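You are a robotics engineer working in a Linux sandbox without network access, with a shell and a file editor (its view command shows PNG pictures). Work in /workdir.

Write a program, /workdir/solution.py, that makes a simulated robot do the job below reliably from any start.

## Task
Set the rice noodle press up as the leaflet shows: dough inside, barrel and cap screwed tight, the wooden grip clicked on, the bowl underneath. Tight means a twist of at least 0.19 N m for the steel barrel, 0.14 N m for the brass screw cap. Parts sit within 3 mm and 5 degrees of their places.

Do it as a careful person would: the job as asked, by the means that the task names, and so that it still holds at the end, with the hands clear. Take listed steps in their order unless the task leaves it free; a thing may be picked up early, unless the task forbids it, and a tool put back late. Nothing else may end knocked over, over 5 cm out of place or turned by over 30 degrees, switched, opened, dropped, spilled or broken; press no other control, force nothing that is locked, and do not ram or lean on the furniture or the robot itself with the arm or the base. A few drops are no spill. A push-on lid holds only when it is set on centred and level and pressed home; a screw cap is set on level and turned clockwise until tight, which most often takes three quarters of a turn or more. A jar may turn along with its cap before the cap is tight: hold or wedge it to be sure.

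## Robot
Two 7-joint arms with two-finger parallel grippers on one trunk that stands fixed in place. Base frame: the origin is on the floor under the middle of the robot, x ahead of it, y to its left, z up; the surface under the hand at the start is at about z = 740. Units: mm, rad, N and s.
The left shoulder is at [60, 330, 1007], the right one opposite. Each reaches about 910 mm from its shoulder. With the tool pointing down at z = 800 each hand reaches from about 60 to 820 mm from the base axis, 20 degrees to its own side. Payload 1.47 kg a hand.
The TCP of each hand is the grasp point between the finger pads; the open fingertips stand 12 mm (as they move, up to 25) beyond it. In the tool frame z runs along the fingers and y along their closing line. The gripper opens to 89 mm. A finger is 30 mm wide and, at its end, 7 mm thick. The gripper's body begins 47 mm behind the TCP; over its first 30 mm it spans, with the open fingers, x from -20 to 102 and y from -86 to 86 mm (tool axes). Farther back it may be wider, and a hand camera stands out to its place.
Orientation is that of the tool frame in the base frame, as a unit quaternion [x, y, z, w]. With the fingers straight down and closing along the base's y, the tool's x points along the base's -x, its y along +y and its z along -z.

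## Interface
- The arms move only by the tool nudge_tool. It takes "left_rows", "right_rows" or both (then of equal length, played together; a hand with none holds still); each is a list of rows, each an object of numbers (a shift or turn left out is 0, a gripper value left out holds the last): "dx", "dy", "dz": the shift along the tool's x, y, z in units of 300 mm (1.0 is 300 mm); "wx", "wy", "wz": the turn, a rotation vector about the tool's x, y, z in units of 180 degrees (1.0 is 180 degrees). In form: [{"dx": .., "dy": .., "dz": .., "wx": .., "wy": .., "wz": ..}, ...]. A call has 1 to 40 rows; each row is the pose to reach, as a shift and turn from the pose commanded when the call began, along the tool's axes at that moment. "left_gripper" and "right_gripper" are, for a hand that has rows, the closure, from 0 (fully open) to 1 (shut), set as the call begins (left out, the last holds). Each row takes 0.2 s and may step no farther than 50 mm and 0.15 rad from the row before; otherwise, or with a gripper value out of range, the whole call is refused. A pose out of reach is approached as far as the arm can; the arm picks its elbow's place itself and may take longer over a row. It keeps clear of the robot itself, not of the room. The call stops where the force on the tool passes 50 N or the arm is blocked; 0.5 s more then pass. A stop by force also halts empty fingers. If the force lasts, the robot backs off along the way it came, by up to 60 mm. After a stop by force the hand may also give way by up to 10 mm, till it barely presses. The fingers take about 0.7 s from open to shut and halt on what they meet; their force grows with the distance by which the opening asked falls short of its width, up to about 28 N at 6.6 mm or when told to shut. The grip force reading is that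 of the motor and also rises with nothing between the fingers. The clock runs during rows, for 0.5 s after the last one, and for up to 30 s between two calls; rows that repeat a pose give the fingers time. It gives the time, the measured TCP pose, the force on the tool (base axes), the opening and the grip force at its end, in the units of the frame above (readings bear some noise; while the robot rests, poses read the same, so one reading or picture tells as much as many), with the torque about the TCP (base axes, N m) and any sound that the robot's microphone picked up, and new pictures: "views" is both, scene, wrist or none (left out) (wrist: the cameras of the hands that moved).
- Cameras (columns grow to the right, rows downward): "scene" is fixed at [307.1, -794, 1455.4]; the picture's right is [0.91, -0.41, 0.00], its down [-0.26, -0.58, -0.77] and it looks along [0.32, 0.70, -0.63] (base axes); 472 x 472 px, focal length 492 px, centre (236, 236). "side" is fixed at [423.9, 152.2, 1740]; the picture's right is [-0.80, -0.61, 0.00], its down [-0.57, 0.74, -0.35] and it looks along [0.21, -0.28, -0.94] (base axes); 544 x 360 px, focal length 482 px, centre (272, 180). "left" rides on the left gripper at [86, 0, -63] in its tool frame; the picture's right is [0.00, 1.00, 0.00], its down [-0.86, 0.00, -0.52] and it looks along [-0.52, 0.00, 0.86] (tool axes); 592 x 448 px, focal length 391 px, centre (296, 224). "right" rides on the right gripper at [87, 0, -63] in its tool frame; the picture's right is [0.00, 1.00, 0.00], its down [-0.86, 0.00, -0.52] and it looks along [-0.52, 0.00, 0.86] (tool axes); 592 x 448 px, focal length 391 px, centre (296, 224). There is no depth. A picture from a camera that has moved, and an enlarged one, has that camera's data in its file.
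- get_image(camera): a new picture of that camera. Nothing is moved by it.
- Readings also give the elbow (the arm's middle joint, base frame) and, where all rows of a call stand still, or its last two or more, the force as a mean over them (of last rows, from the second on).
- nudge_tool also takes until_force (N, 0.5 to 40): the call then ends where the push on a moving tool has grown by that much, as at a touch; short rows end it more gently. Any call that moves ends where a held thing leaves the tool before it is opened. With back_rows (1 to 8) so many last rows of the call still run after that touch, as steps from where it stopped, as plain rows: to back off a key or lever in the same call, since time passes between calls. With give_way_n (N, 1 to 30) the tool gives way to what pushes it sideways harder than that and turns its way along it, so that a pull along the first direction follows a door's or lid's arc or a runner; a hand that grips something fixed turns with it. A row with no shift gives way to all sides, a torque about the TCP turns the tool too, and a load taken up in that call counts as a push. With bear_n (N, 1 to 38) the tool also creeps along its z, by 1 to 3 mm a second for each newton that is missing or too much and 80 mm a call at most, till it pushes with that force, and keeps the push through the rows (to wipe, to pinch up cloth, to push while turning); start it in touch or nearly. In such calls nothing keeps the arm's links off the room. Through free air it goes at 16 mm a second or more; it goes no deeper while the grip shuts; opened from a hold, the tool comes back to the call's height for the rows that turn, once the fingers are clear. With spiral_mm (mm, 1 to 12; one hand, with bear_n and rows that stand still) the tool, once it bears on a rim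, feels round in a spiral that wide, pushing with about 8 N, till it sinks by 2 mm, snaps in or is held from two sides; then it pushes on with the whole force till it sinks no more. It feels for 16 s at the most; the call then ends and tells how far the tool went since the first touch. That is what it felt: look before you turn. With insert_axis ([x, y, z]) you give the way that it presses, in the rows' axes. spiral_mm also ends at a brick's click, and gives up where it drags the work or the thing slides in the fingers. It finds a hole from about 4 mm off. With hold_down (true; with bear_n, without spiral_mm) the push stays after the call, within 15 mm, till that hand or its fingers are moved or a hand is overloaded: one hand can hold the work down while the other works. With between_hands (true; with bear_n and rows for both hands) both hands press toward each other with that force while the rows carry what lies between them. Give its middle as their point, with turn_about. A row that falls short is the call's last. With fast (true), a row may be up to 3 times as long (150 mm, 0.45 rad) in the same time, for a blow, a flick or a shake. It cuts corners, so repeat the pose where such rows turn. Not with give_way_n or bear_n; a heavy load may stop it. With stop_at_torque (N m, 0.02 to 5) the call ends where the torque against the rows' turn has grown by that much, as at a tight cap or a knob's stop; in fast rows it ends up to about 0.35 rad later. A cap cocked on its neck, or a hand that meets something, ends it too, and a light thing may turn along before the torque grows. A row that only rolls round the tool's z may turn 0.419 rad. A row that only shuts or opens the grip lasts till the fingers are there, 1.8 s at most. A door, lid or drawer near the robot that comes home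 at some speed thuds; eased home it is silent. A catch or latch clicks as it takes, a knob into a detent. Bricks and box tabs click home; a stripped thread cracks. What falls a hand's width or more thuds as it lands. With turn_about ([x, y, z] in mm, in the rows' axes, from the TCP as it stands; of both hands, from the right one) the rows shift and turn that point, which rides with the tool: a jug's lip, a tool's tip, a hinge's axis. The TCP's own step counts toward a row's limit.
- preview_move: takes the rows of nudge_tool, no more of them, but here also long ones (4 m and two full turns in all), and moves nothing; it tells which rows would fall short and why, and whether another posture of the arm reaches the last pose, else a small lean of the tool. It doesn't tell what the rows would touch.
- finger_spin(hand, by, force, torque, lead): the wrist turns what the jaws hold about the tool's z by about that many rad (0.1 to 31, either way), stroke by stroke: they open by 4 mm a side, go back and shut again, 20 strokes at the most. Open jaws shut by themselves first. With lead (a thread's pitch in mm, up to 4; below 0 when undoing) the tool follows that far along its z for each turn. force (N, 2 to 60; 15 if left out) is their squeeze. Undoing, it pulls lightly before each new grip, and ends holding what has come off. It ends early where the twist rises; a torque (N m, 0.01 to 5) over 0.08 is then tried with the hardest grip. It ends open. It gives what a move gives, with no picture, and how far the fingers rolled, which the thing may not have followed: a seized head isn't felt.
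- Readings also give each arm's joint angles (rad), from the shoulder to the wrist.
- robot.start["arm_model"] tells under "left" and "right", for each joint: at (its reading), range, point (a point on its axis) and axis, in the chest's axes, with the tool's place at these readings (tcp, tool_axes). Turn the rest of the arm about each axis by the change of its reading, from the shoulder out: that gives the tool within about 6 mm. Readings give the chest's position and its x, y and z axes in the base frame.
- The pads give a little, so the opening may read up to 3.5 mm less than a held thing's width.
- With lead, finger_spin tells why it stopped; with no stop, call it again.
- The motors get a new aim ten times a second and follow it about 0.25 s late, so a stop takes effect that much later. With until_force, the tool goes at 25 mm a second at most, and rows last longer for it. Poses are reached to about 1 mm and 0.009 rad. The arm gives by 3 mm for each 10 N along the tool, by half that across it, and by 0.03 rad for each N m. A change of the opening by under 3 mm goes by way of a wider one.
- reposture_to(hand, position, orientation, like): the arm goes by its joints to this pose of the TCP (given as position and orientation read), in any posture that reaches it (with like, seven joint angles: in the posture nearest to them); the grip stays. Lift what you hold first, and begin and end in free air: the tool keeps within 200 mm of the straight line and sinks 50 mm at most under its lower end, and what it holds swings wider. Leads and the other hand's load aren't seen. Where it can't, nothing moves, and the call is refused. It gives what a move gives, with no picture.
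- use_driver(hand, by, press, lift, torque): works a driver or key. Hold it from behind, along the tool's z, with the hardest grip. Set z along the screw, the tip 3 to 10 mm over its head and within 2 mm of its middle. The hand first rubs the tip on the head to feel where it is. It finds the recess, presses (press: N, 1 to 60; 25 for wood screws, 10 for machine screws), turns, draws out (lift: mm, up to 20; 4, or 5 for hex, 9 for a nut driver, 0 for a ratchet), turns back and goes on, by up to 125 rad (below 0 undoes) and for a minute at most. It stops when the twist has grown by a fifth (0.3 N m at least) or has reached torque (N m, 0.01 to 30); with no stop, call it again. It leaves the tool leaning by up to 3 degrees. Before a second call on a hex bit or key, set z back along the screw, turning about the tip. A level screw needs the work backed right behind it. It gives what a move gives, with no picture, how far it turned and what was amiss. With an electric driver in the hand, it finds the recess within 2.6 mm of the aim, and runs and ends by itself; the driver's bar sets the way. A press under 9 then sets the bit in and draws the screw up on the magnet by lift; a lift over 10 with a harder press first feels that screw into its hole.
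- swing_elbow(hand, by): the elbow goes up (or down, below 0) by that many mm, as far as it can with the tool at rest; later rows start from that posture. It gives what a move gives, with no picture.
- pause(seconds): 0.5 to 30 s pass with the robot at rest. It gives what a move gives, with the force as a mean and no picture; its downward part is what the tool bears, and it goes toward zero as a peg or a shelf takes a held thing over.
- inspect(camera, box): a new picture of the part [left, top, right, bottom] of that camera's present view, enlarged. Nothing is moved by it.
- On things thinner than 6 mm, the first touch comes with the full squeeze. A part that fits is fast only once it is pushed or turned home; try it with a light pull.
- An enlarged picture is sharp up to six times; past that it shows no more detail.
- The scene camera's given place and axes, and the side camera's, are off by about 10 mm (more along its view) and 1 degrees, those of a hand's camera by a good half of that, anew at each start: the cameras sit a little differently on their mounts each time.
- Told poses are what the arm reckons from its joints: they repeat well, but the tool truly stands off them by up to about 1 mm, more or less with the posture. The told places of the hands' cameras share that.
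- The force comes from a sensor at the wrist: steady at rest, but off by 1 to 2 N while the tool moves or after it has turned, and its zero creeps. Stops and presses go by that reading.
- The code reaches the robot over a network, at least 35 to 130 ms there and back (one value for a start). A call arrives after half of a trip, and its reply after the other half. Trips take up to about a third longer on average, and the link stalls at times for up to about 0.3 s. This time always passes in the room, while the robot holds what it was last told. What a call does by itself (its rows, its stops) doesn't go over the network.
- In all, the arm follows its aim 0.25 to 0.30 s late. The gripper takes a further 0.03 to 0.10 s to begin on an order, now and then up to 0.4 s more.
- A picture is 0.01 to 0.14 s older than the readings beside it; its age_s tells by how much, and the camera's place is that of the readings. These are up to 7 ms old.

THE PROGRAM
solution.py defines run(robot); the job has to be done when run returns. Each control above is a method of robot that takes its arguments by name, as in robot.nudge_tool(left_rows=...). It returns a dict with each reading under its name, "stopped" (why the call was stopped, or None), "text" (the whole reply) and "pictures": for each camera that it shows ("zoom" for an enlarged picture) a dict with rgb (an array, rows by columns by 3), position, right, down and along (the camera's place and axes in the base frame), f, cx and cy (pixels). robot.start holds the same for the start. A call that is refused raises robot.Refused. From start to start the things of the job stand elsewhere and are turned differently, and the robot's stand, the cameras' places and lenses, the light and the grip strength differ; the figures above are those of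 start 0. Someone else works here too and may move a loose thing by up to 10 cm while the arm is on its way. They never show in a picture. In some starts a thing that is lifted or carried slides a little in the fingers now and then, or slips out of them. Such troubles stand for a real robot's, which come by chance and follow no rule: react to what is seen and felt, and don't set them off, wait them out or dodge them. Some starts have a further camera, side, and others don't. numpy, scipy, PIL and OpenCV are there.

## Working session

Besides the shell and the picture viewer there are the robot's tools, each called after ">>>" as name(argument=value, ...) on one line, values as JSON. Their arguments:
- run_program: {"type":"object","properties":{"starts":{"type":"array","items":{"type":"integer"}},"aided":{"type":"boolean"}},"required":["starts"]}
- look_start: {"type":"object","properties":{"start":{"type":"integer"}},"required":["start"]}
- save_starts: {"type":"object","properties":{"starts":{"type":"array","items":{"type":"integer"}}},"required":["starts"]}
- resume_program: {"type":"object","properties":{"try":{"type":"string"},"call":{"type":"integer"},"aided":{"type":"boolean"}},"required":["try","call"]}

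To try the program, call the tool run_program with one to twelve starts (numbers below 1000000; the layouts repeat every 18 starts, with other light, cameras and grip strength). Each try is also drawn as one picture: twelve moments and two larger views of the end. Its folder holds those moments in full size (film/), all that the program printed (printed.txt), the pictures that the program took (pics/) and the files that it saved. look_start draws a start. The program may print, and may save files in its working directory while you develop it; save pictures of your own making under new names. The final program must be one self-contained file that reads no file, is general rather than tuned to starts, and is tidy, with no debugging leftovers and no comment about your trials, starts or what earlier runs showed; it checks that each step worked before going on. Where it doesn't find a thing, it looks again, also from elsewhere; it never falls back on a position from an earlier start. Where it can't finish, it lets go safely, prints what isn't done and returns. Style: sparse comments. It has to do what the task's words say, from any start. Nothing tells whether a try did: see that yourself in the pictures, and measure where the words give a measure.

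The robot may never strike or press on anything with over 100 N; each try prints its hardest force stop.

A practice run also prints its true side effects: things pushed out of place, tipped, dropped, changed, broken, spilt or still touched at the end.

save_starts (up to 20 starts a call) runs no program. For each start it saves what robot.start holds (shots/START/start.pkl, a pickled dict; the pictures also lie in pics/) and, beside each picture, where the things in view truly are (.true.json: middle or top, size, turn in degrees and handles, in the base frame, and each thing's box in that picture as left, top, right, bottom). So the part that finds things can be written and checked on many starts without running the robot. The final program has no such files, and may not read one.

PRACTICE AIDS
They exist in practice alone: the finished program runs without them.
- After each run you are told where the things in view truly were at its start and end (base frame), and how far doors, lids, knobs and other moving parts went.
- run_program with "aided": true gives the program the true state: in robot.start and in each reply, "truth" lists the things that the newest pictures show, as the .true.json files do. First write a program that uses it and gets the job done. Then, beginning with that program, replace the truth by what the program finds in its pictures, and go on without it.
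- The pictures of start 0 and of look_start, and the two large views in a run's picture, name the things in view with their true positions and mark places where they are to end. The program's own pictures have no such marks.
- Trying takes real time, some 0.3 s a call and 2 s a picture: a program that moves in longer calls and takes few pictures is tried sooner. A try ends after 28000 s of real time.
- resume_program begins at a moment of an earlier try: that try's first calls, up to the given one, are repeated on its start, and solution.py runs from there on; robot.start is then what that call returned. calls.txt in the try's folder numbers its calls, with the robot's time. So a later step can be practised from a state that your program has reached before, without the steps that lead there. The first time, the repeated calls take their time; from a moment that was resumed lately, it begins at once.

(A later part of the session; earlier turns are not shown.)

```bash
cd /workdir && ls -la . dev && cat dev/build.sh && cat dev/p1_base.py dev/p2_arm.py
```

```text
.:
total 92
drwxr-xr-x  8 agent agent  4096 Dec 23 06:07 .
drwxr-xr-x 22 root  root   4096 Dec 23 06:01 ..
drwxr-xr-x  2 agent agent  4096 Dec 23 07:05 dev
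drwxr-xr-x  2 agent agent  4096 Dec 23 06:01 pics
drwxr-xr-x 46 agent agent  4096 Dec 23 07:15 runs
drwxr-xr-x 20 agent agent  4096 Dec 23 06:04 shots
-rw-r--r--  1 agent agent 60119 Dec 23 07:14 solution.py
drwxr-xr-x  3 agent agent  4096 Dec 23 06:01 start0
drwxr-xr-x  2 agent agent  4096 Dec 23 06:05 view

dev:
total 144
drwxr-xr-x 2 agent agent  4096 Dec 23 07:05 .
drwxr-xr-x 8 agent agent  4096 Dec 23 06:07 ..
-rw-r--r-- 1 agent agent  2779 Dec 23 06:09 ba0.py
-rw-r--r-- 1 agent agent  2922 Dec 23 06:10 ba1.py
-rwxr-xr-x 1 agent agent   316 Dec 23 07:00 build.sh
-rw-r--r-- 1 agent agent  5676 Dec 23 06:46 cal.pkl
-rw-r--r-- 1 agent agent   645 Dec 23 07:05 collect.py
-rw-r--r-- 1 agent agent  4437 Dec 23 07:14 debug.py
-rw-r--r-- 1 agent agent  1819 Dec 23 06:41 e_survey.py
-rw-r--r-- 1 agent agent   768 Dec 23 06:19 h1.py
-rw-r--r-- 1 agent agent  2469 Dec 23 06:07 lib0.py
-rw-r--r-- 1 agent agent  3324 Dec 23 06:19 lib1.py
-rw-r--r-- 1 agent agent   518 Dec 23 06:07 mont.py
-rw-r--r-- 1 agent agent   950 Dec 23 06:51 offline.py
-rw-r--r-- 1 agent agent  1378 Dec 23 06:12 ortho.py
-rw-r--r-- 1 agent agent  2092 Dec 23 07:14 p1_base.py
-rw-r--r-- 1 agent agent  7405 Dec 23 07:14 p2_arm.py
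-rw-r--r-- 1 agent agent  7860 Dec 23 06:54 p3_view.py
-rw-r--r-- 1 agent agent 10603 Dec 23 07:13 p4_things.py
-rw-r--r-- 1 agent agent  8733 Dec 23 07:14 p5_room.py
-rw-r--r-- 1 agent agent 18340 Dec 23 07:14 p6_job.py
-rw-r--r-- 1 agent agent  1740 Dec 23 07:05 rv.py
-rw-r--r-- 1 agent agent   660 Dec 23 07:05 show.py
-rw-r--r-- 1 agent agent   280 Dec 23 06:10 x0.npy
#!/bin/bash
cd /workdir
python3 - "$@" <<'P'
import glob,sys
s='\n\n\n'.join(open(f).read().strip('\n') for f in sorted(glob.glob('dev/p[0-9]_*.py')))+'\n'
if 'final' not in sys.argv: s+=open('dev/debug.py').read()
open('solution.py','w').write(s);compile(s,'solution.py','exec');print(len(s.split('\n')),'lines')
P
"""Assembles the rice noodle press in the leaflet's order. Units: mm, rad, N."""
import functools
import itertools
import math
from dataclasses import dataclass, replace

import cv2
import numpy as np
from scipy.ndimage import gaussian_filter1d, maximum_filter, maximum_filter1d
from scipy.optimize import least_squares
from scipy.spatial.transform import Rotation

TABLE = 740.0
UP = np.array([0.0, 0.0, 1.0])
FLIP = np.diag([1.0, -1.0, -1.0])
OPEN = 88.7
LONGEST = 632.0
FELL_SHORT = 'fell short'
CAMERA_AT = np.array([86.5, 0.0, -63.3])
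CAMERA_ALONG = np.array([-0.517, 0.0, 0.856])
CAMERA_PITCH = 0.543

# The stand in its own frame: x across the bridge, y along it.
BRIDGE = (33.9, 82.85)
BRIDGE_TOP, BRIDGE_UNDER, COLLAR_TOP = TABLE + 85, TABLE + 75.4, TABLE + 93
OUTLET = 15.0


class Trouble(Exception):
    """A step did not work out as meant."""


def norm(v):
    return float(np.linalg.norm(v))


def unit(v):
    return v / np.maximum(np.linalg.norm(v, axis=-1, keepdims=True), 1e-9)


def turn(v):
    return Rotation.from_rotvec(v).as_matrix()


def turn_z(a):
    c, s = math.cos(a), math.sin(a)
    return np.array([[c, -s, 0], [s, c, 0], [0, 0, 1.0]])


def heading(a):
    return np.stack([np.cos(a), np.sin(a), np.zeros_like(a)], -1)


def wrap(a):
    return (a + math.pi) % (2 * math.pi) - math.pi


def angle(a, b):
    return math.atan2(norm(np.cross(a, b)), float(a @ b))


def swing(a, b):
    """Rotation vector of the shortest turn from direction a to b."""
    return unit(np.cross(a, b)) * angle(a, b)


def attitude(yaw, tilt=0.0, roll=0.0):
    """Fingers down and tilted toward yaw; without roll the camera is on that side."""
    return turn_z(yaw) @ turn([0, -tilt, 0]) @ FLIP @ turn_z(roll)


def ramp(x, zero, one):
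    return np.clip((x - zero) / (one - zero), 0, 1)


def lattice(*axes):
    return np.stack(np.meshgrid(*axes, indexing='ij'), -1).reshape(-1, len(axes)).astype(float)


def fingertip(width):
    """How far the fingertips stand beyond the TCP; they ride on 55 mm links."""
    return math.sqrt(55 ** 2 - (width / 2 - 8.9) ** 2) - 30.0


class Arm:
    """One arm, with an estimate of the pose that it was last told."""

    def __init__(self, robot, side):
        self.robot, self.side = robot, side
        self.sign = 1 if side == 'left' else -1
        self.shoulder = np.array([60.0, 330.0 * self.sign, 1007.0])
        self.reply = robot.start
        self.p, self.R = self.measured()
        self.mount = np.zeros(6)
        self.table_colour = None
        self.stand = None
        self.hold = None
        self.sounds = []

    def read(self, name):
        return np.array(self.reply[f'{self.side}_{name}'], float)

    def measured(self):
        return self.read('position'), Rotation.from_quat(self.read('orientation')).as_matrix()

    @property
    def opening(self):
        return float(self.read('opening'))

    def is_at(self, p, R):
        here, axes = self.measured()
        return norm(here - p) < 6 and Rotation.from_matrix(axes.T @ R).magnitude() < 0.04

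    def twisted(self):
        """Whether the elbow has swung far out or the wrist has turned over."""
        joints = self.read('joint angles')
        return abs(joints[2]) > 0.9 or abs(joints[4]) > 1.3 or joints[5] < 0

    def azimuth(self, p):
        return math.atan2(p[1] - self.shoulder[1], p[0] - self.shoulder[0])

    def wrist(self, p, R):
        z = R[:, 2]
        knee = p - 247 * z
        out = knee - self.shoulder
        return knee - 76 * unit(out - (out @ z) * z)

    def stretch(self, p, R):
        """Distance from shoulder to wrist; 649 with the arm straight."""
        return norm(self.wrist(p, R) - self.shoulder)

    def within_reach(self, p, R):
        """The pose, leaned about the fingertips if the arm is too short for it."""
        tips, axis = p + 20 * R[:, 2], np.cross(heading(self.azimuth(p)), UP)
        for _ in range(60):
            if self.stretch(p, R) <= LONGEST + 5:
                break
            R = turn(axis * 0.015) @ R
            p = tips - 20 * R[:, 2]
        return p, R

    def split(self, R, near):
        lean = swing(-UP, R[:, 2])
        x = turn(-lean) @ R[:, 0]
        return np.r_[lean, near + wrap(math.atan2(x[1], x[0]) - near)]

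    def blend(self, p, R):
        """Attitudes on the way to R, turning the way that the last joint has room for."""
        a = self.split(self.R, self.azimuth(self.p) + self.sign * self.read('joint angles')[6])
        b = self.split(R, self.azimuth(p))

        def at(s):
            c = a + (b - a) * s
            return turn(c[:3]) @ turn_z(c[3]) @ FLIP
        return at, norm(b - a)

    def note(self, reply):
        self.reply = reply
        if reply.get('heard'):
            self.sounds.append(str(reply['heard']))
        return reply

    def play(self, poses, width=None, **options):
        """Runs the poses as rows; returns why it stopped, or None."""
        rows = []
        for p, R in poses:
            step = np.r_[self.R.T @ (p - self.p) / 300, Rotation.from_matrix(self.R.T @ R).as_rotvec() / math.pi]
            rows.append(dict(zip(('dx', 'dy', 'dz', 'wx', 'wy', 'wz'), step.tolist())))
        options[f'{self.side}_rows'] = rows
        if width is not None:
            options[f'{self.side}_gripper'] = float(np.clip(1 - width / OPEN, 0, 1))
        stopped = self.note(self.robot.nudge_tool(**options))['stopped']
        p, R = self.measured()
        start, goal, aim = self.p, *poses[-1]
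        way = goal - start
        off = Rotation.from_matrix(R @ aim.T).as_rotvec()
        if 'bear_n' in options or 'give_way_n' in options or norm(off) > 0.04:
            self.p, self.R = p, R
        elif stopped and 'until_force' in options:
            self.p, self.R = start + way * ((p - start) @ way) / max(way @ way, 1e-6), aim
        elif stopped:
            self.p, self.R = p, aim
        else:
            trust = min(1.0, norm(way) / 120)
            self.p, self.R = goal + (p - goal) * trust, turn(off * 0.4 * trust) @ aim
        return stopped

    def follow(self, poses, width=None, **options):
        while poses:
            count = 1
            while (count < min(40, len(poses)) and norm(poses[count][0] - self.p) < 560
                   and np.trace(self.R.T @ poses[count][1]) > -0.7):
                count += 1
            stopped = self.play(poses[:count], width, **options)
            if stopped:
                return stopped
            goal, poses = poses[count - 1], poses[count:]
            if poses and norm(goal[0] - self.p) > 8:
                return FELL_SHORT
        return None

    def through(self, corners, step=30.0, width=None, rest=0, **options):
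        """Moves through the poses, starting and ending gently."""
        corners = [(self.p, self.R)] + corners
        legs = [(a, b[0] - a[0], Rotation.from_matrix(a[1].T @ b[1]).as_rotvec()) for a, b in zip(corners, corners[1:])]
        ends = np.cumsum([0] + [max(norm(shift) / step, norm(w) / 0.1, 1e-6) for _, shift, w in legs])
        paces = np.ones(math.ceil(ends[-1]))
        if step > 10 and len(paces) > 1:
            paces = np.r_[0.35, 0.7, paces[2:], 0.7, 0.35]
        poses = []
        for s in np.interp(np.cumsum(paces) / paces.sum() * ends[-1], ends, np.arange(len(ends))):
            k = min(int(s), len(legs) - 1)
            (p, R), shift, w = legs[k]
            poses.append(self.within_reach(p + shift * (s - k), R @ turn(w * (s - k))))
        return self.follow(poses + poses[-1:] * rest, width, **options)

    def line(self, p, R=None, **options):
        return self.through([(p, self.R if R is None else R)], **options)

    def settle(self, p, R=None):
        """Goes to a nearby pose and trims away what the readings show to be left."""
        self.line(p, R, step=12, rest=1)
        for _ in range(2):
            miss = p - self.measured()[0]
            if norm(miss) < 0.6:
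                break
            self.line(self.p + miss * 0.8, rest=1)
        self.p = (self.p + p) / 2

    def feel(self, p, R=None, force=4.0, step=2.0):
        """Moves until a touch; returns whether there was one."""
        return bool(self.line(p, R, step=step, until_force=force))

    def grip(self, width):
        self.play([(self.p, self.R)], width)
        return self.opening

    def look(self, point=None, radius=None):
        """A picture of the hand's camera, enlarged round the point if one is given."""
        if point is None:
            return View(self.robot.get_image(camera=self.side)['pictures'][self.side], self)
        whole = self.robot.start['pictures'][self.side]
        p, R = self.measured()
        axes = np.column_stack([[0, 1, 0], np.cross(CAMERA_ALONG, [0, 1, 0]), CAMERA_ALONG])
        d = turn(self.mount[3:]).T @ (axes.T @ (R.T @ (point - p) - CAMERA_AT) - self.mount[:3])
        size = np.array(whole['rgb'].shape[1::-1], float)
        half = size / 2 * np.clip(2 * radius * whole['f'] / max(d[2], 1) / size[1], 0.2, 1)
        middle = np.clip(size / 2 + whole['f'] * d[:2] / max(d[2], 1), half, size - half)
        box = np.r_[middle - half, middle + half].round().astype(int).tolist()
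        return View(self.robot.inspect(camera=self.side, box=box)['pictures']['zoom'], self)

    def aim(self, point, distance, R):
        """The TCP's place from which the camera looks at the point."""
        return point - R @ (CAMERA_AT + distance * CAMERA_ALONG)

    def carried(self):
        return self.hold.thing(*self.measured())
```

```bash
cd /workdir && cat dev/p3_view.py dev/p4_things.py
```

```text
class View:
    """A hand camera's picture, seen through that camera's calibration."""

    def __init__(self, picture, arm):
        self.arm = arm
        self.rgb = picture['rgb'].astype(np.float32)
        self.told = np.array(picture['position'], float), np.column_stack(
            [picture['right'], picture['down'], picture['along']])
        self.f = picture['f']
        self.centre = np.array([picture['cx'], picture['cy']]) - 0.5
        self.size = np.array(self.rgb.shape[1::-1])
        self.tool = arm.measured()
        self.opening = arm.opening
        self.logs = np.log(cv2.GaussianBlur(self.rgb, (0, 0), 0.8) + 8)

    def pose(self, mount=None):
        mount = self.arm.mount if mount is None else mount
        eye, axes = self.told
        return eye + axes @ mount[:3], axes @ turn(mount[3:])

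    @property
    def eye(self):
        return self.pose()[0]

    def project(self, points, mount=None):
        eye, axes = self.pose(mount)
        d = (points - eye) @ axes
        return self.centre + self.f * d[..., :2] / np.maximum(d[..., 2:], 1)

    def on_level(self, pixels, z):
        eye, axes = self.pose()
        rays = np.c_[(pixels - self.centre) / self.f, np.ones(len(pixels))] @ axes.T
        return eye + rays * (z - eye[2]) / np.minimum(rays[:, 2:], -0.05)

    def scale(self, point):
        """Pixels per mm."""
        return self.f / norm(point - self.eye)

    def inside(self, pixels):
        return ((pixels > 1) & (pixels < self.size - 2)).all(-1)

    def sample(self, image, pixels):
        flat = pixels.reshape(-1, 1, 2).astype(np.float32)
        out = [cv2.remap(image, flat[i:i + 30000], None, cv2.INTER_LINEAR, borderMode=cv2.BORDER_REPLICATE)
               for i in range(0, len(flat), 30000)]
        return np.concatenate(out).reshape(pixels.shape[:-1] + image.shape[2:])

    def normals(self, points, tangents):
        pixels = self.project(points)
        along = unit(self.project(points + 0.2 * tangents) - pixels)
        return pixels, along[..., ::-1] * [1, -1]

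    def tones(self):
        """Brightness, redness and yellowness of each pixel, against the table's."""
        r, g, b = np.moveaxis(self.logs - self.arm.table_colour, -1, 0)
        return np.dstack([g, r - g, g - b]).astype(np.float32)

    def skins(self):
        """How much each pixel looks pale, brass, red and blue."""
        light, red, yellow = np.moveaxis(self.tones, -1, 0)
        brass, blue = ramp(yellow, 0.22, 0.45), ramp(yellow, -0.32, -0.52)
        pale = ramp(red + 0.5 * yellow, -0.04, -0.18) * ramp(red, -0.32, -0.22) * (1 - blue) * ramp(light, -1.3, -0.8)
        return np.dstack([pale, brass, ramp(red, 0.06, 0.19) * (1 - brass), blue]).astype(np.float32)

    def sees(self, points):
        """Whether each point is in the picture and not behind a finger or the bridge."""
        clear = self.inside(self.project(points))
        gap, tip = self.opening / 2, fingertip(self.opening)
        blocks = [(*self.tool, (-16, side * (gap + 0.5), -50), (16, side * (gap + 17), tip + 1)) for side in (1, -1)]
        if self.arm.stand is not None:
            blocks.append((np.r_[self.arm.stand[:2], 0], turn_z(self.arm.stand[2]),
                           (-BRIDGE[0] - 2, -BRIDGE[1] - 2, BRIDGE_UNDER - 2), (BRIDGE[0] + 2, BRIDGE[1] + 2, BRIDGE_TOP)))
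        for origin, axes, low, high in blocks:
            start, ray = (points - origin) @ axes, (self.eye - points) @ axes + 1e-9
            a, b = (low - start) / ray, (high - start) / ray
            clear &= np.maximum(np.minimum(a, b).max(-1), 0) > np.minimum(np.maximum(a, b).min(-1), 1)
        return clear


def stand_edges(place, eye):
    """Points of the bridge's outline as seen from the eye, with tangents and outward directions."""
    local = turn_z(-place[2]) @ (eye - [*place[:2], 0])
    points, outward = [], []
    for axis, side in itertools.product((0, 1), (1, -1)):
        out = np.eye(3)[axis] * side
        z = BRIDGE_UNDER if local @ out > BRIDGE[axis] else BRIDGE_TOP
        for s in np.linspace(-0.93, 0.93, (40, 20)[axis]):
            points.append(out * BRIDGE[axis] + np.eye(3)[1 - axis] * s * BRIDGE[1 - axis] + UP * z)
            outward.append(out)
    for out in heading(np.linspace(0, 2 * math.pi, 30, endpoint=False)):
        points.append(out * OUTLET + UP * (BRIDGE_UNDER if local @ out < OUTLET else BRIDGE_TOP))
        outward.append(-out)
    return np.array(points), np.cross(UP, outward), np.array(outward)


def from_stand(place, points):
    return points @ turn_z(place[2]).T + [*place[:2], 0]


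def stand_marks(view, place, reach):
    """Where the green of the bridge ends, within reach (mm) of where it should."""
    points, tangents, outward = stand_edges(place, view.eye)
    world, axes = from_stand(place, points), turn_z(place[2]).T
    pixels, normal = view.normals(world, tangents @ axes)
    normal *= np.sign(((view.project(world + outward @ axes) - pixels) * normal).sum(1))[:, None]
    span = reach * view.scale(world.mean(0)) + 2
    steps = np.arange(-span, span, 0.25)
    track = pixels[:, None] + steps[:, None] * normal[:, None]
    balanced = view.rgb / np.exp(view.arm.table_colour)
    profile = view.sample(balanced[..., 0] - 0.75 * balanced[..., 1], track)
    rise = gaussian_filter1d(profile, 3, axis=1, order=1)
    best = rise.argmax(1)
    good = ((best > 2) & (best < len(steps) - 3) & view.inside(track).all(1)
            & (profile.min(1) < -0.01) & (profile[:, -1] > 0.05))
    return points[good], (pixels + steps[best][:, None] * normal)[good], normal[good]


def fit_stand(views, place, reaches, calibrate):
    """The stand's x, y and yaw; with calibrate, also the mount of the views' camera."""
    arm = views[0].arm

    def misses(x):
        mount = x[3:] if calibrate else None
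        gaps = [((v.project(from_stand(x[:3], p), mount) - u) * n).sum(1) / v.scale(np.r_[x[:2], BRIDGE_TOP])
                for v, (p, u, n) in zip(views, marks)]
        return np.concatenate(gaps + [x[3:6] / 40, x[6:] * 25, (x[:3] - start) / 100])

    start = np.array(place, float)
    for reach in reaches:
        marks = [stand_marks(v, place, reach) for v in views]
        x = np.r_[place, arm.mount] if calibrate else place
        found = least_squares(misses, x, loss='cauchy', f_scale=max(0.2, reach / 6), x_scale='jac')
        place = found.x[:3]
        if calibrate:
            arm.mount = found.x[3:]
    return place, int((abs(found.fun) < 0.8).sum()) / len(views)


def find_stand(views, spots):
    """The best of the spots for a green bridge with a steel collar; with its yaw and score."""
    def greenness(view, points):
        pixels = view.project(points)
        green = (view.tones[..., 1] < -0.28) & (view.tones[..., 2] > -0.55)
        return np.where(view.inside(pixels), view.sample(green.astype(np.float32), pixels), 0.4)

    around = heading(np.linspace(0, 2 * math.pi, 12, endpoint=False))
    deck = lattice((-26, 26), np.linspace(-74, 74, 7), (BRIDGE_TOP,))
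    beside = lattice((-44, 44), (-50, -25, 0, 25, 50), (BRIDGE_TOP,))
    best = (-9, None)
    for view in views:
        at = np.c_[spots, np.zeros(len(spots))][:, None]
        collar = (greenness(view, at + around * 31 + UP * BRIDGE_TOP).mean(1)
                  - greenness(view, at + around * 6 + UP * BRIDGE_TOP).mean(1))
        for k in np.argsort(-collar)[:12]:
            yaws = np.linspace(-math.pi / 2, math.pi / 2, 46)
            shapes = [np.array([from_stand([*spots[k], a], s) for a in yaws]) for s in (deck, beside)]
            score = collar[k] + greenness(view, shapes[0]).mean(1) - greenness(view, shapes[1]).mean(1)
            if score.max() > best[0]:
                best = (float(score.max()), np.r_[spots[k], yaws[score.argmax()]])
    return best[1], best[0]


PALE, BRASS, RED, BLUE, MIRROR = range(5)


class Shape:
    """A turned part: its section as (radius, height) corners, anticlockwise, and the skin of each face."""

    def __init__(self, section, skins, key, creases=()):
        self.corners = np.array(section, float)
        self.skins = np.broadcast_to(skins, len(section))
        self.key, self.creases = key, creases
        self.radius, self.height = self.corners.max(0)
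        self.runs = np.roll(self.corners, -1, 0) - self.corners
        self.normals = unit(self.runs[:, ::-1] * [1, -1])
        self.solid = np.zeros((int(self.height * 4) + 9, int(self.radius * 4) + 9), np.uint8)
        cv2.fillPoly(self.solid, [np.int32(self.corners * 4 + [0, 4])], 1)
        self.solid = cv2.erode(self.solid, np.ones((3, 3), np.uint8))

    def contour(self, eye):
        """The edges that an eye in the part's frame sees: points, tangents, ways into the face, skins."""
        around = heading(np.linspace(0, 2 * math.pi, 48, endpoint=False))
        found = []
        for k, (r, z) in enumerate(self.corners):
            (nr, nz), (dr, dz) = self.normals[k], self.runs[k]
            facing = [(around @ eye - r) * self.normals[j, 0] + (eye[2] - z) * self.normals[j, 1] > 0 for j in (k - 1, k)]
            for j, own, other, way in ((k - 1, *facing, -1), (k, *facing[::-1], 1)):
                marked = self.skins[k] != self.skins[k - 1] and self.skins[j] != MIRROR
                edge = own & (~other | marked)
                out = around[edge & (np.arange(48) % (1 if r > 10 else 3) == 0) & (r > 0)]
                into = unit(self.runs[j]) * way
                found.append((out * r + UP * z, np.cross(UP, out), out * into[0] + UP * into[1], self.skins[j]))
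            if k in self.creases:
                out = around[facing[0] & facing[1]]
                found.append((out * r + UP * z, np.cross(UP, out), -out, MIRROR))
            cosine = (r * nr - (eye[2] - z) * nz) / (nr * norm(eye[:2]) + 1e-9)
            if abs(cosine) < 1 and nr > 0 and abs(dz) > 6:
                along = (np.arange(int(abs(dz) / 4)) + 0.5)[:, None] / int(abs(dz) / 4)
                for side in (1, -1):
                    out = heading(math.atan2(eye[1], eye[0]) + side * math.acos(cosine))
                    points = out * (r + dr * along) + UP * (z + dz * along)
                    found.append((points, points * 0 + unit(out * dr + UP * dz), points * 0 - out, self.skins[k]))
        points, tangents, inward = (np.concatenate([f[i] for f in found]) for i in range(3))
        skins = np.concatenate([np.full(len(f[0]), f[3]) for f in found])
        rays = points[:, None] + unit(eye - points)[:, None] * np.r_[np.geomspace(1, 12, 12), 15:110:2.5][:, None]
        rows = np.clip(rays[..., 2] * 4 + 4.5, 0, self.solid.shape[0] - 1).astype(int)
        columns = np.clip(np.hypot(rays[..., 0], rays[..., 1]) * 4 + 0.5, 0, self.solid.shape[1] - 1).astype(int)
        free = ~self.solid[rows, columns].any(1)
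        return points[free], tangents[free], inward[free], skins[free]


# key: the skin, inner and outer radius and height of the ring by which a part is first noticed.
SHAPES = {
    'disc': Shape([(0, 0), (19, 0), (21, 2), (21, 14), (19, 16), (0, 16)], BRASS, (BRASS, 0, 21, 12), (3, 4)),
    'barrel': Shape([(22, 0), (29.5, 0), (29.5, 10), (28.5, 12), (25, 13), (25, 94), (24, 95), (23, 95), (22, 94)],
                    [PALE, MIRROR, MIRROR, PALE, MIRROR, PALE, PALE, PALE, MIRROR], (PALE, 21.5, 25.5, 95)),
    'dough': Shape([(0, 0), (14, 0), (17, 1.5), (18, 5), (18, 40), (17, 43.5), (14, 45), (0, 45)], PALE, (PALE, 0, 20, 24)),
    'plunger': Shape([(0, 0), (19, 0), (21, 2), (21, 9), (20, 10), (6, 10), (6, 83.5), (4.5, 85), (0, 85)],
                     [PALE] * 5 + [MIRROR, PALE, PALE, MIRROR], (PALE, 0, 21, 8)),
    'cap': Shape([(25, 0), (29, 0), (29, 20), (7, 20), (7, 16), (25, 16)], BRASS, (BRASS, 7, 29, 16), (2, 3)),
    'grip': Shape([(0, 0), (15, 0), (15, 14), (24, 19), (24, 29), (21, 34), (13, 37.5), (0, 38)], RED, (RED, 0, 24, 25)),
    'bowl': Shape([(0, 0), (27, 0), (44, 20), (49, 30), (51, 44), (53.5, 44), (53.5, 47), (50, 47), (50, 44),
                   (46, 44), (40, 22), (24, 6), (0, 6)], [PALE] * 4 + [BLUE] * 4 + [PALE] * 5, (BLUE, 49, 54, 46)),
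    'plate': Shape([(0, 0), (45, 0), (45, 5), (0, 5)], BLUE, (BLUE, 0, 45, 4)),
}


@dataclass
class Thing:
    """A part by the middle of its underside and its axis; score tells how well pictures bear that out."""
    name: str
    foot: np.ndarray
    axis: np.ndarray
    score: float = 0.0

    @property
    def shape(self):
        return SHAPES[self.name]

    @property
    def frame(self):
        return turn(swing(UP, self.axis + [1e-7, 0, 0]))

    @property
    def middle(self):
        return self.at(self.shape.height / 2)

    @property
    def lean(self):
        return angle(UP, self.axis)

    @property
    def top(self):
        return max(self.foot[2], self.at(self.shape.height)[2]) + self.shape.radius * math.sin(self.lean)

    def at(self, height):
        return self.foot + self.axis * height

    def moved(self, twist):
        axis = turn(twist[3:]) @ self.axis
        return replace(self, foot=self.middle + twist[:3] - axis * self.shape.height / 2, axis=axis)


def shifts(*vectors):
    return [np.r_[v, 0, 0, 0] for v in vectors]


def turns(*vectors):
    return [np.r_[0, 0, 0, v] for v in vectors]


def sliding(reach):
    return shifts([reach, 0, 0], [0, reach, 0])


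def evidence(view, thing, twists, blur):
    """Edge strength across each outline point, and how far each twist moves the point there."""
    frame = thing.frame
    points, tangents, inward, skins = thing.shape.contour((view.eye - thing.foot) @ frame)
    points, tangents, inward = thing.foot + points @ frame.T, tangents @ frame.T, inward @ frame.T
    seen = view.sees(points)
    if seen.sum() < 0.3 * len(seen):
        return None
    points, tangents, inward, skins = points[seen], tangents[seen], inward[seen], skins[seen]
    pixels, normal = view.normals(points, tangents)
    normal *= np.sign(((pixels - view.project(points + 0.2 * inward)) * normal).sum(1))[:, None]
    motion = np.array([((view.project(points + 0.01 * (t[:3] + np.cross(t[3:], points - thing.middle))) - pixels)
                        * normal).sum(1) * 200 for t in twists])
    span = int(abs(motion).sum(0).max()) + 12
    track = pixels[:, None] + normal[:, None] * (np.arange(-span, span + 1) / 2)[:, None]
    own = view.sample(view.skins, track)[np.arange(len(skins)), :, skins % MIRROR] * (skins != MIRROR)[:, None]
    contrast = np.clip(-gaussian_filter1d(own, 2, axis=1, order=1) * 7, 0, 1.2)
    slope = gaussian_filter1d(view.sample(view.tones, track), 1.5, axis=1, order=1) * [1, 3, 2]
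    strength = contrast + 0.6 * np.tanh(np.linalg.norm(slope, axis=-1) * 8)
    width = int(np.linalg.norm(motion, axis=0).mean() * blur / 2) * 2 + 1
    return maximum_filter1d(strength, width, axis=1), motion, contrast[skins != MIRROR, span - 2:span + 3].max(1)


def fit(views, thing, twists, levels=5, stiffness=0.01):
    """Moves the thing by up to the twists, coarse to fine, till its outline lies on the pictures' edges."""
    twists = np.array(twists)
    steps = {1: 9, 2: 9, 3: 7}.get(len(twists), 5)
    grid = lattice(*[np.linspace(-1, 1, steps)] * len(twists))
    total = np.zeros(len(twists))
    for level in range(levels + 1):
        size = 0.5 ** level
        found = [e for e in (evidence(v, thing, twists * size, 1.6 / (steps - 1)) for v in views) if e]
        if not found:
            return replace(thing, score=0.0)
        if level < levels:
            merit = 0
            for strength, motion, _ in found:
                at = grid @ motion + strength.shape[1] // 2
                low, rows = at.astype(int), np.arange(len(strength))
                merit = merit + (strength[rows, low] * (1 + low - at) + strength[rows, low + 1] * (at - low)).sum(1)
            merit = merit / sum(len(e[0]) for e in found) - stiffness * ((total + grid * size) ** 2).sum(1)
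            step = grid[merit.argmax()] * size
            total += step
            thing = thing.moved(step @ twists)
    return replace(thing, score=float(np.minimum(np.concatenate([e[2] for e in found]) * 1.5, 1).mean()))


def sightings(views, name, low, high):
    """Spots on the table where a picture shows a ring like the part's key."""
    skin, inner, outer, z = SHAPES[name].key
    xs, ys = np.arange(low[0], high[0], 2.0), np.arange(low[1], high[1], 2.0)
    grid = lattice(xs, ys, [TABLE + z]).reshape(len(xs), len(ys), 3)
    r = np.hypot(*np.meshgrid(*[np.arange(-32, 33) * 2.0] * 2))
    ring = (r >= inner) & (r <= outer)
    rest = ~ring & (r >= inner - 6) & (r <= outer + 6)
    kernel = (ring / ring.sum() - rest / rest.sum()).astype(np.float32)
    spots = []
    for view in views:
        pixels = view.project(grid)
        match = cv2.filter2D(view.sample(view.skins[..., skin].copy(), pixels), -1, kernel) * view.inside(pixels)
        peaks = (match == maximum_filter(match, 15)) & (match > 0.15)
        spots += zip(match[peaks], grid[peaks] - UP * z)
    chosen = []
    for _, spot in sorted(spots, key=lambda s: -s[0]):
        if all(norm(spot - other) > 20 for other in chosen):
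            chosen.append(spot)
    return chosen[:6]


def find_leaflet(views):
    """The two ends of the leaflet's lower edge, or None."""
    xs, ys = np.arange(500, 1100, 3.0), np.arange(-650, 650, 3.0)
    grid = lattice(xs, ys, [TABLE]).reshape(len(xs), len(ys), 3)
    edge = []
    for view in views:
        seen = view.sees(grid)
        paper = (view.sample(view.skins[..., PALE].copy(), view.project(grid)) > 0.7) & seen
        paper = cv2.morphologyEx(paper.astype(np.uint8), cv2.MORPH_OPEN, np.ones((3, 3), np.uint8))
        _, labels, boxes, _ = cv2.connectedComponentsWithStats(paper)
        for k in np.nonzero(boxes[1:, cv2.CC_STAT_WIDTH] * 3 > 140)[0] + 1:
            columns = np.nonzero((labels == k).any(0))[0]
            rows = (labels == k).argmax(0)[columns]
            edge += list(grid[rows, columns, :2][seen[rows - 3, columns]])
    if len(edge) < 40:
        return None
    edge = np.array(edge)
    lines = []
    for a in np.arange(-0.7, 0.7, 0.01):
        depth = edge @ heading(a)[:2]
        counts, levels = np.histogram(depth, np.arange(depth.min(), depth.max() + 9, 4))
        lines.append((counts.max(), a, levels[counts.argmax()] + 2))
    _, a, level = max(lines)
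    edge = edge[abs(edge @ heading(a)[:2] - level) < 5]
    return edge[edge[:, 1].argmin()], edge[edge[:, 1].argmax()]
```

```bash
cd /workdir && cat dev/p5_room.py
```

```text
@dataclass
class Fitting:
    """How a part is held, and the heights of its underside at the press."""
    width: float
    tips: float
    entry: float
    seat: float
    rim: float = 0.0
    twist: float = 0.0


FITTINGS = {
    'disc': Fitting(42, 5.5, entry=COLLAR_TOP, seat=BRIDGE_TOP, rim=COLLAR_TOP),
    'barrel': Fitting(50, 62, entry=BRIDGE_TOP + 16, seat=BRIDGE_TOP + 7, twist=0.40),
    'dough': Fitting(36, 28, entry=BRIDGE_TOP + 96, seat=BRIDGE_TOP + 16, rim=BRIDGE_TOP + 96),
    'plunger': Fitting(12, 50, entry=BRIDGE_TOP + 96, seat=BRIDGE_TOP + 61),
    'cap': Fitting(58, 4, entry=BRIDGE_TOP + 146, seat=BRIDGE_TOP + 90, twist=0.30),
    'grip': Fitting(48, 17, entry=BRIDGE_TOP + 146, seat=BRIDGE_TOP + 134),
}
PITCH, THREAD = 3.0, 6.0
FINE_TILTS = (0.0, 0.08, 0.16, 0.24, 0.32, 0.4)
WIDE_TILTS = (-0.3, 0.0, 0.12, 0.18, 0.25, 0.35, 0.5, 0.65, 0.8)
YAWS = np.linspace(-math.pi, math.pi, 36, endpoint=False)


@dataclass
class Hold:
    """The tool's pose in the frame of the part that it holds."""
    name: str
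    p: np.ndarray
    R: np.ndarray
    width: float
    opening: float

    def pose(self, thing, yaw):
        frame = thing.frame @ turn_z(yaw)
        return thing.foot + frame @ self.p, frame @ self.R

    def thing(self, p, R):
        frame = R @ self.R.T
        return Thing(self.name, p - frame @ self.p, frame[:, 2])

    def as_seen(self, thing, p, R):
        frame = R @ self.R.T
        frame = turn(swing(frame[:, 2], thing.axis)) @ frame
        return replace(self, p=frame.T @ (p - thing.foot), R=frame.T @ R)


def holds(thing, tilts):
    if thing.name == 'bowl':
        for side, tilt in itertools.product((1, -1), tilts):
            R = turn([0, 0.14, 0]) @ attitude(side * math.pi / 2, tilt)
            yield Hold('bowl', [48, 0, 29] - R[:, 2] * fingertip(6), R, 6, 30)
        return
    fitting = FITTINGS[thing.name]
    for tilt in tilts:
        R = attitude(0, tilt)
        tips = fitting.tips if thing.lean < 0.8 else thing.shape.height / 2 - 8
        tips = max(tips, 2 + 15 * math.sin(abs(tilt)))
        yield Hold(thing.name, UP * tips - R[:, 2] * fingertip(fitting.width), R, fitting.width, fitting.width + 15)


@functools.lru_cache(None)
def hand_shape(opening, width):
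    """Points in the tool's frame, each with a radius, that cover the hand."""
    gap, tip = opening / 2, max(fingertip(opening), fingertip(width))
    knuckle = np.array([55 + 0.37 * opening, -36 - 0.33 * opening])
    link = np.linspace([gap + 16, tip - 42], knuckle, 4)
    finger = [(16, y, z) for y in (gap, gap + 7) for z in (tip, tip - 13, tip - 26, tip - 40)]
    finger += [(9, gap + 14, tip - 10), (9, gap + 14, tip - 26)] + [(8, y, z) for y, z in link]
    points = [(x * share, y * side, z, 0) for x, y, z in finger for share in (-1, 0, 1) for side in (1, -1)]
    for z, back, front, half in ((-46, -17, 27, 42), (-54, -21, 30, 52), (-72, -24, 32, 53), (-90, -27, 34, 53),
                                 (-110, -30, 36, 52), (-130, -34, 37, 50), (-150, -37, 38, 46)):
        rim = np.r_[lattice((back, front), np.linspace(4 - half, half - 4, 7)),
                    lattice(np.linspace(back + 4, front - 4, 3), (-half, half))]
        points += [(x, y, z, 0) for x, y in rim]
    for x, z, half in ((-43, -82, 18), (-56, -82, 18), (-56, -101, 18), (-56, -120, 18), (55, -103, 5),
                       (74, -77, 15), (87, -70, 15), (99, -65, 15), (111, -86, 15)):
        points += [(x, y, z, 0) for y in (-half, 0, half)]
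    return np.array(points + [(0, 0, z, 48) for z in (-195, -220, -247)])


class Room:
    """What stands on the table, as upright blocks to keep the arms clear of."""

    def __init__(self):
        self.stand = None
        self.leaflet = None
        self.things = {}

    def blocks(self, without=(), tower=COLLAR_TOP):
        """Rows of x, y, yaw, half length, half width, rounding and top."""
        rows = [(0, 0, 0, 0, 0, 0, 0)]
        if self.stand is not None:
            rows += [(*self.stand, *BRIDGE, 0, BRIDGE_TOP), (*self.stand, 0, 0, 30, tower)]
            rows += [(*foot[:2], self.stand[2], 54, 17, 0, TABLE + 14)
                     for foot in from_stand(self.stand, lattice([0], [-86, 86], [0]))]
        if self.leaflet is not None:
            a, b = self.leaflet
            yaw = math.atan2(b[0] - a[0], a[1] - b[1]) + math.pi
            for depth in np.arange(0, 135, 9):
                middle = (a + b) / 2 + heading(yaw)[:2] * (depth + 200) / 2
                rows.append((*middle, yaw, (200 - depth) / 2, norm(b - a) / 2, 0, TABLE + 2 * (depth + 9)))
        for name, t in self.things.items():
            if name not in without:
                rows.append((*t.middle[:2], math.atan2(t.axis[1], t.axis[0]),
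                             t.shape.height / 2 * math.sin(t.lean), 0, t.shape.radius, t.top))
        return np.array(rows, float)

    @staticmethod
    def gaps(spheres, blocks):
        """How far each sphere is beside and above each block."""
        dx, dy = spheres[:, :1] - blocks[:, 0], spheres[:, 1:2] - blocks[:, 1]
        c, s = np.cos(blocks[:, 2]), np.sin(blocks[:, 2])
        beside = np.hypot(np.maximum(abs(dx * c + dy * s) - blocks[:, 3], 0),
                          np.maximum(abs(dy * c - dx * s) - blocks[:, 4], 0))
        return beside - blocks[:, 5] - spheres[:, 3:], spheres[:, 2:3] - spheres[:, 3:] - blocks[:, 6]

    @staticmethod
    def body(arm, p, R, opening, width, hold=None):
        hand = hand_shape(round(opening), round(width))
        wrist = arm.wrist(p, R)
        forearm = wrist + unit(arm.shoulder + 200 * UP - wrist) * np.arange(0, 200, 45)[:, None]
        spheres = [np.c_[p + hand[:, :3] @ R.T, hand[:, 3]], np.c_[forearm, np.full(len(forearm), 52)]]
        if hold:
            t = hold.thing(p, R)
            ring = np.r_[heading(YAWS[::3]) * t.shape.radius, [[0, 0, 0]]] @ t.frame.T
            spheres += [np.c_[t.at(h) + ring, np.zeros(len(ring))] for h in (0, t.shape.height)]
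        return np.concatenate(spheres)

    def strain(self, arm, p, R, opening, width, blocks):
        """How awkward or cramped a pose is; infinite if it will not do."""
        stretch, lean = arm.stretch(p, R), angle(R[:, 2], -UP)
        if stretch > LONGEST or lean > 0.95:
            return math.inf
        roll = abs(arm.split(R, arm.azimuth(p))[3] - arm.azimuth(p))
        if roll > 2.3:
            return math.inf
        body = self.body(arm, p, R, opening, width)
        clear = np.maximum(*self.gaps(body, blocks)).min()
        if clear < 2 or (body[:, 2] - body[:, 3]).min() < TABLE + 1:
            return math.inf
        return (max(stretch - 590, 0) / 30) ** 2 + (roll / 1.5) ** 2 + (max(14 - clear, 0) / 5) ** 2 + lean ** 2

    def best_yaw(self, arm, hold, thing, blocks):
        return min((self.strain(arm, *hold.pose(thing, yaw), hold.opening, hold.width, blocks), yaw) for yaw in YAWS)

    def route(self, arm, p, R, opening, margin=18.0):
        """Poses that rise, pass over everything on the way, and come straight down at the goal."""
        attitude_at, turned = arm.blend(p, R)
        shares = np.linspace(0, 1, 2 + int(max(norm((p - arm.p)[:2]) / 20, turned / 0.1)))
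        points, attitudes = arm.p + shares[:, None] * (p - arm.p), [attitude_at(s) for s in shares]
        blocks = self.blocks([arm.hold.name] if arm.hold else [])
        floor = TABLE + (25 if arm.hold else 110)
        for _ in range(2):
            for point, attitude_there in zip(points, attitudes):
                body = self.body(arm, *arm.within_reach(point, attitude_there), opening, opening, arm.hold)
                beside, above = self.gaps(body, blocks)
                point[2] += max(np.max(margin - above[beside < margin], initial=0), floor - body[:, 2].min())
            z = maximum_filter1d(points[:, 2], 3)
            points[:, 2] = np.minimum(np.maximum.accumulate(z), np.maximum.accumulate(z[::-1])[::-1])
        return list(zip(points, attitudes)) + [(p, R)]

    def free_spots(self, thing, arm):
        """Places on the table with room all round, within easy reach of the arm."""
        spots = lattice(np.arange(400, 700, 20), np.arange(-440, 441, 20), [TABLE], [thing.shape.radius])
        beside, _ = self.gaps(spots, self.blocks([thing.name]))
        reach = np.linalg.norm((spots[:, :3] - arm.shoulder)[:, :2], axis=1)
        cost = np.maximum(75 - beside.min(1), 0) * 8 + np.linalg.norm(spots[:, :3] - thing.foot, axis=1)
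        chosen = []
        for k in np.argsort(cost):
            if 330 < reach[k] < 620 and beside[k].min() > 35 and all(norm(spots[k, :3] - c) > 70 for c in chosen):
                chosen.append(spots[k, :3])
        return [Thing(thing.name, spot, UP) for spot in chosen[:4]]
```

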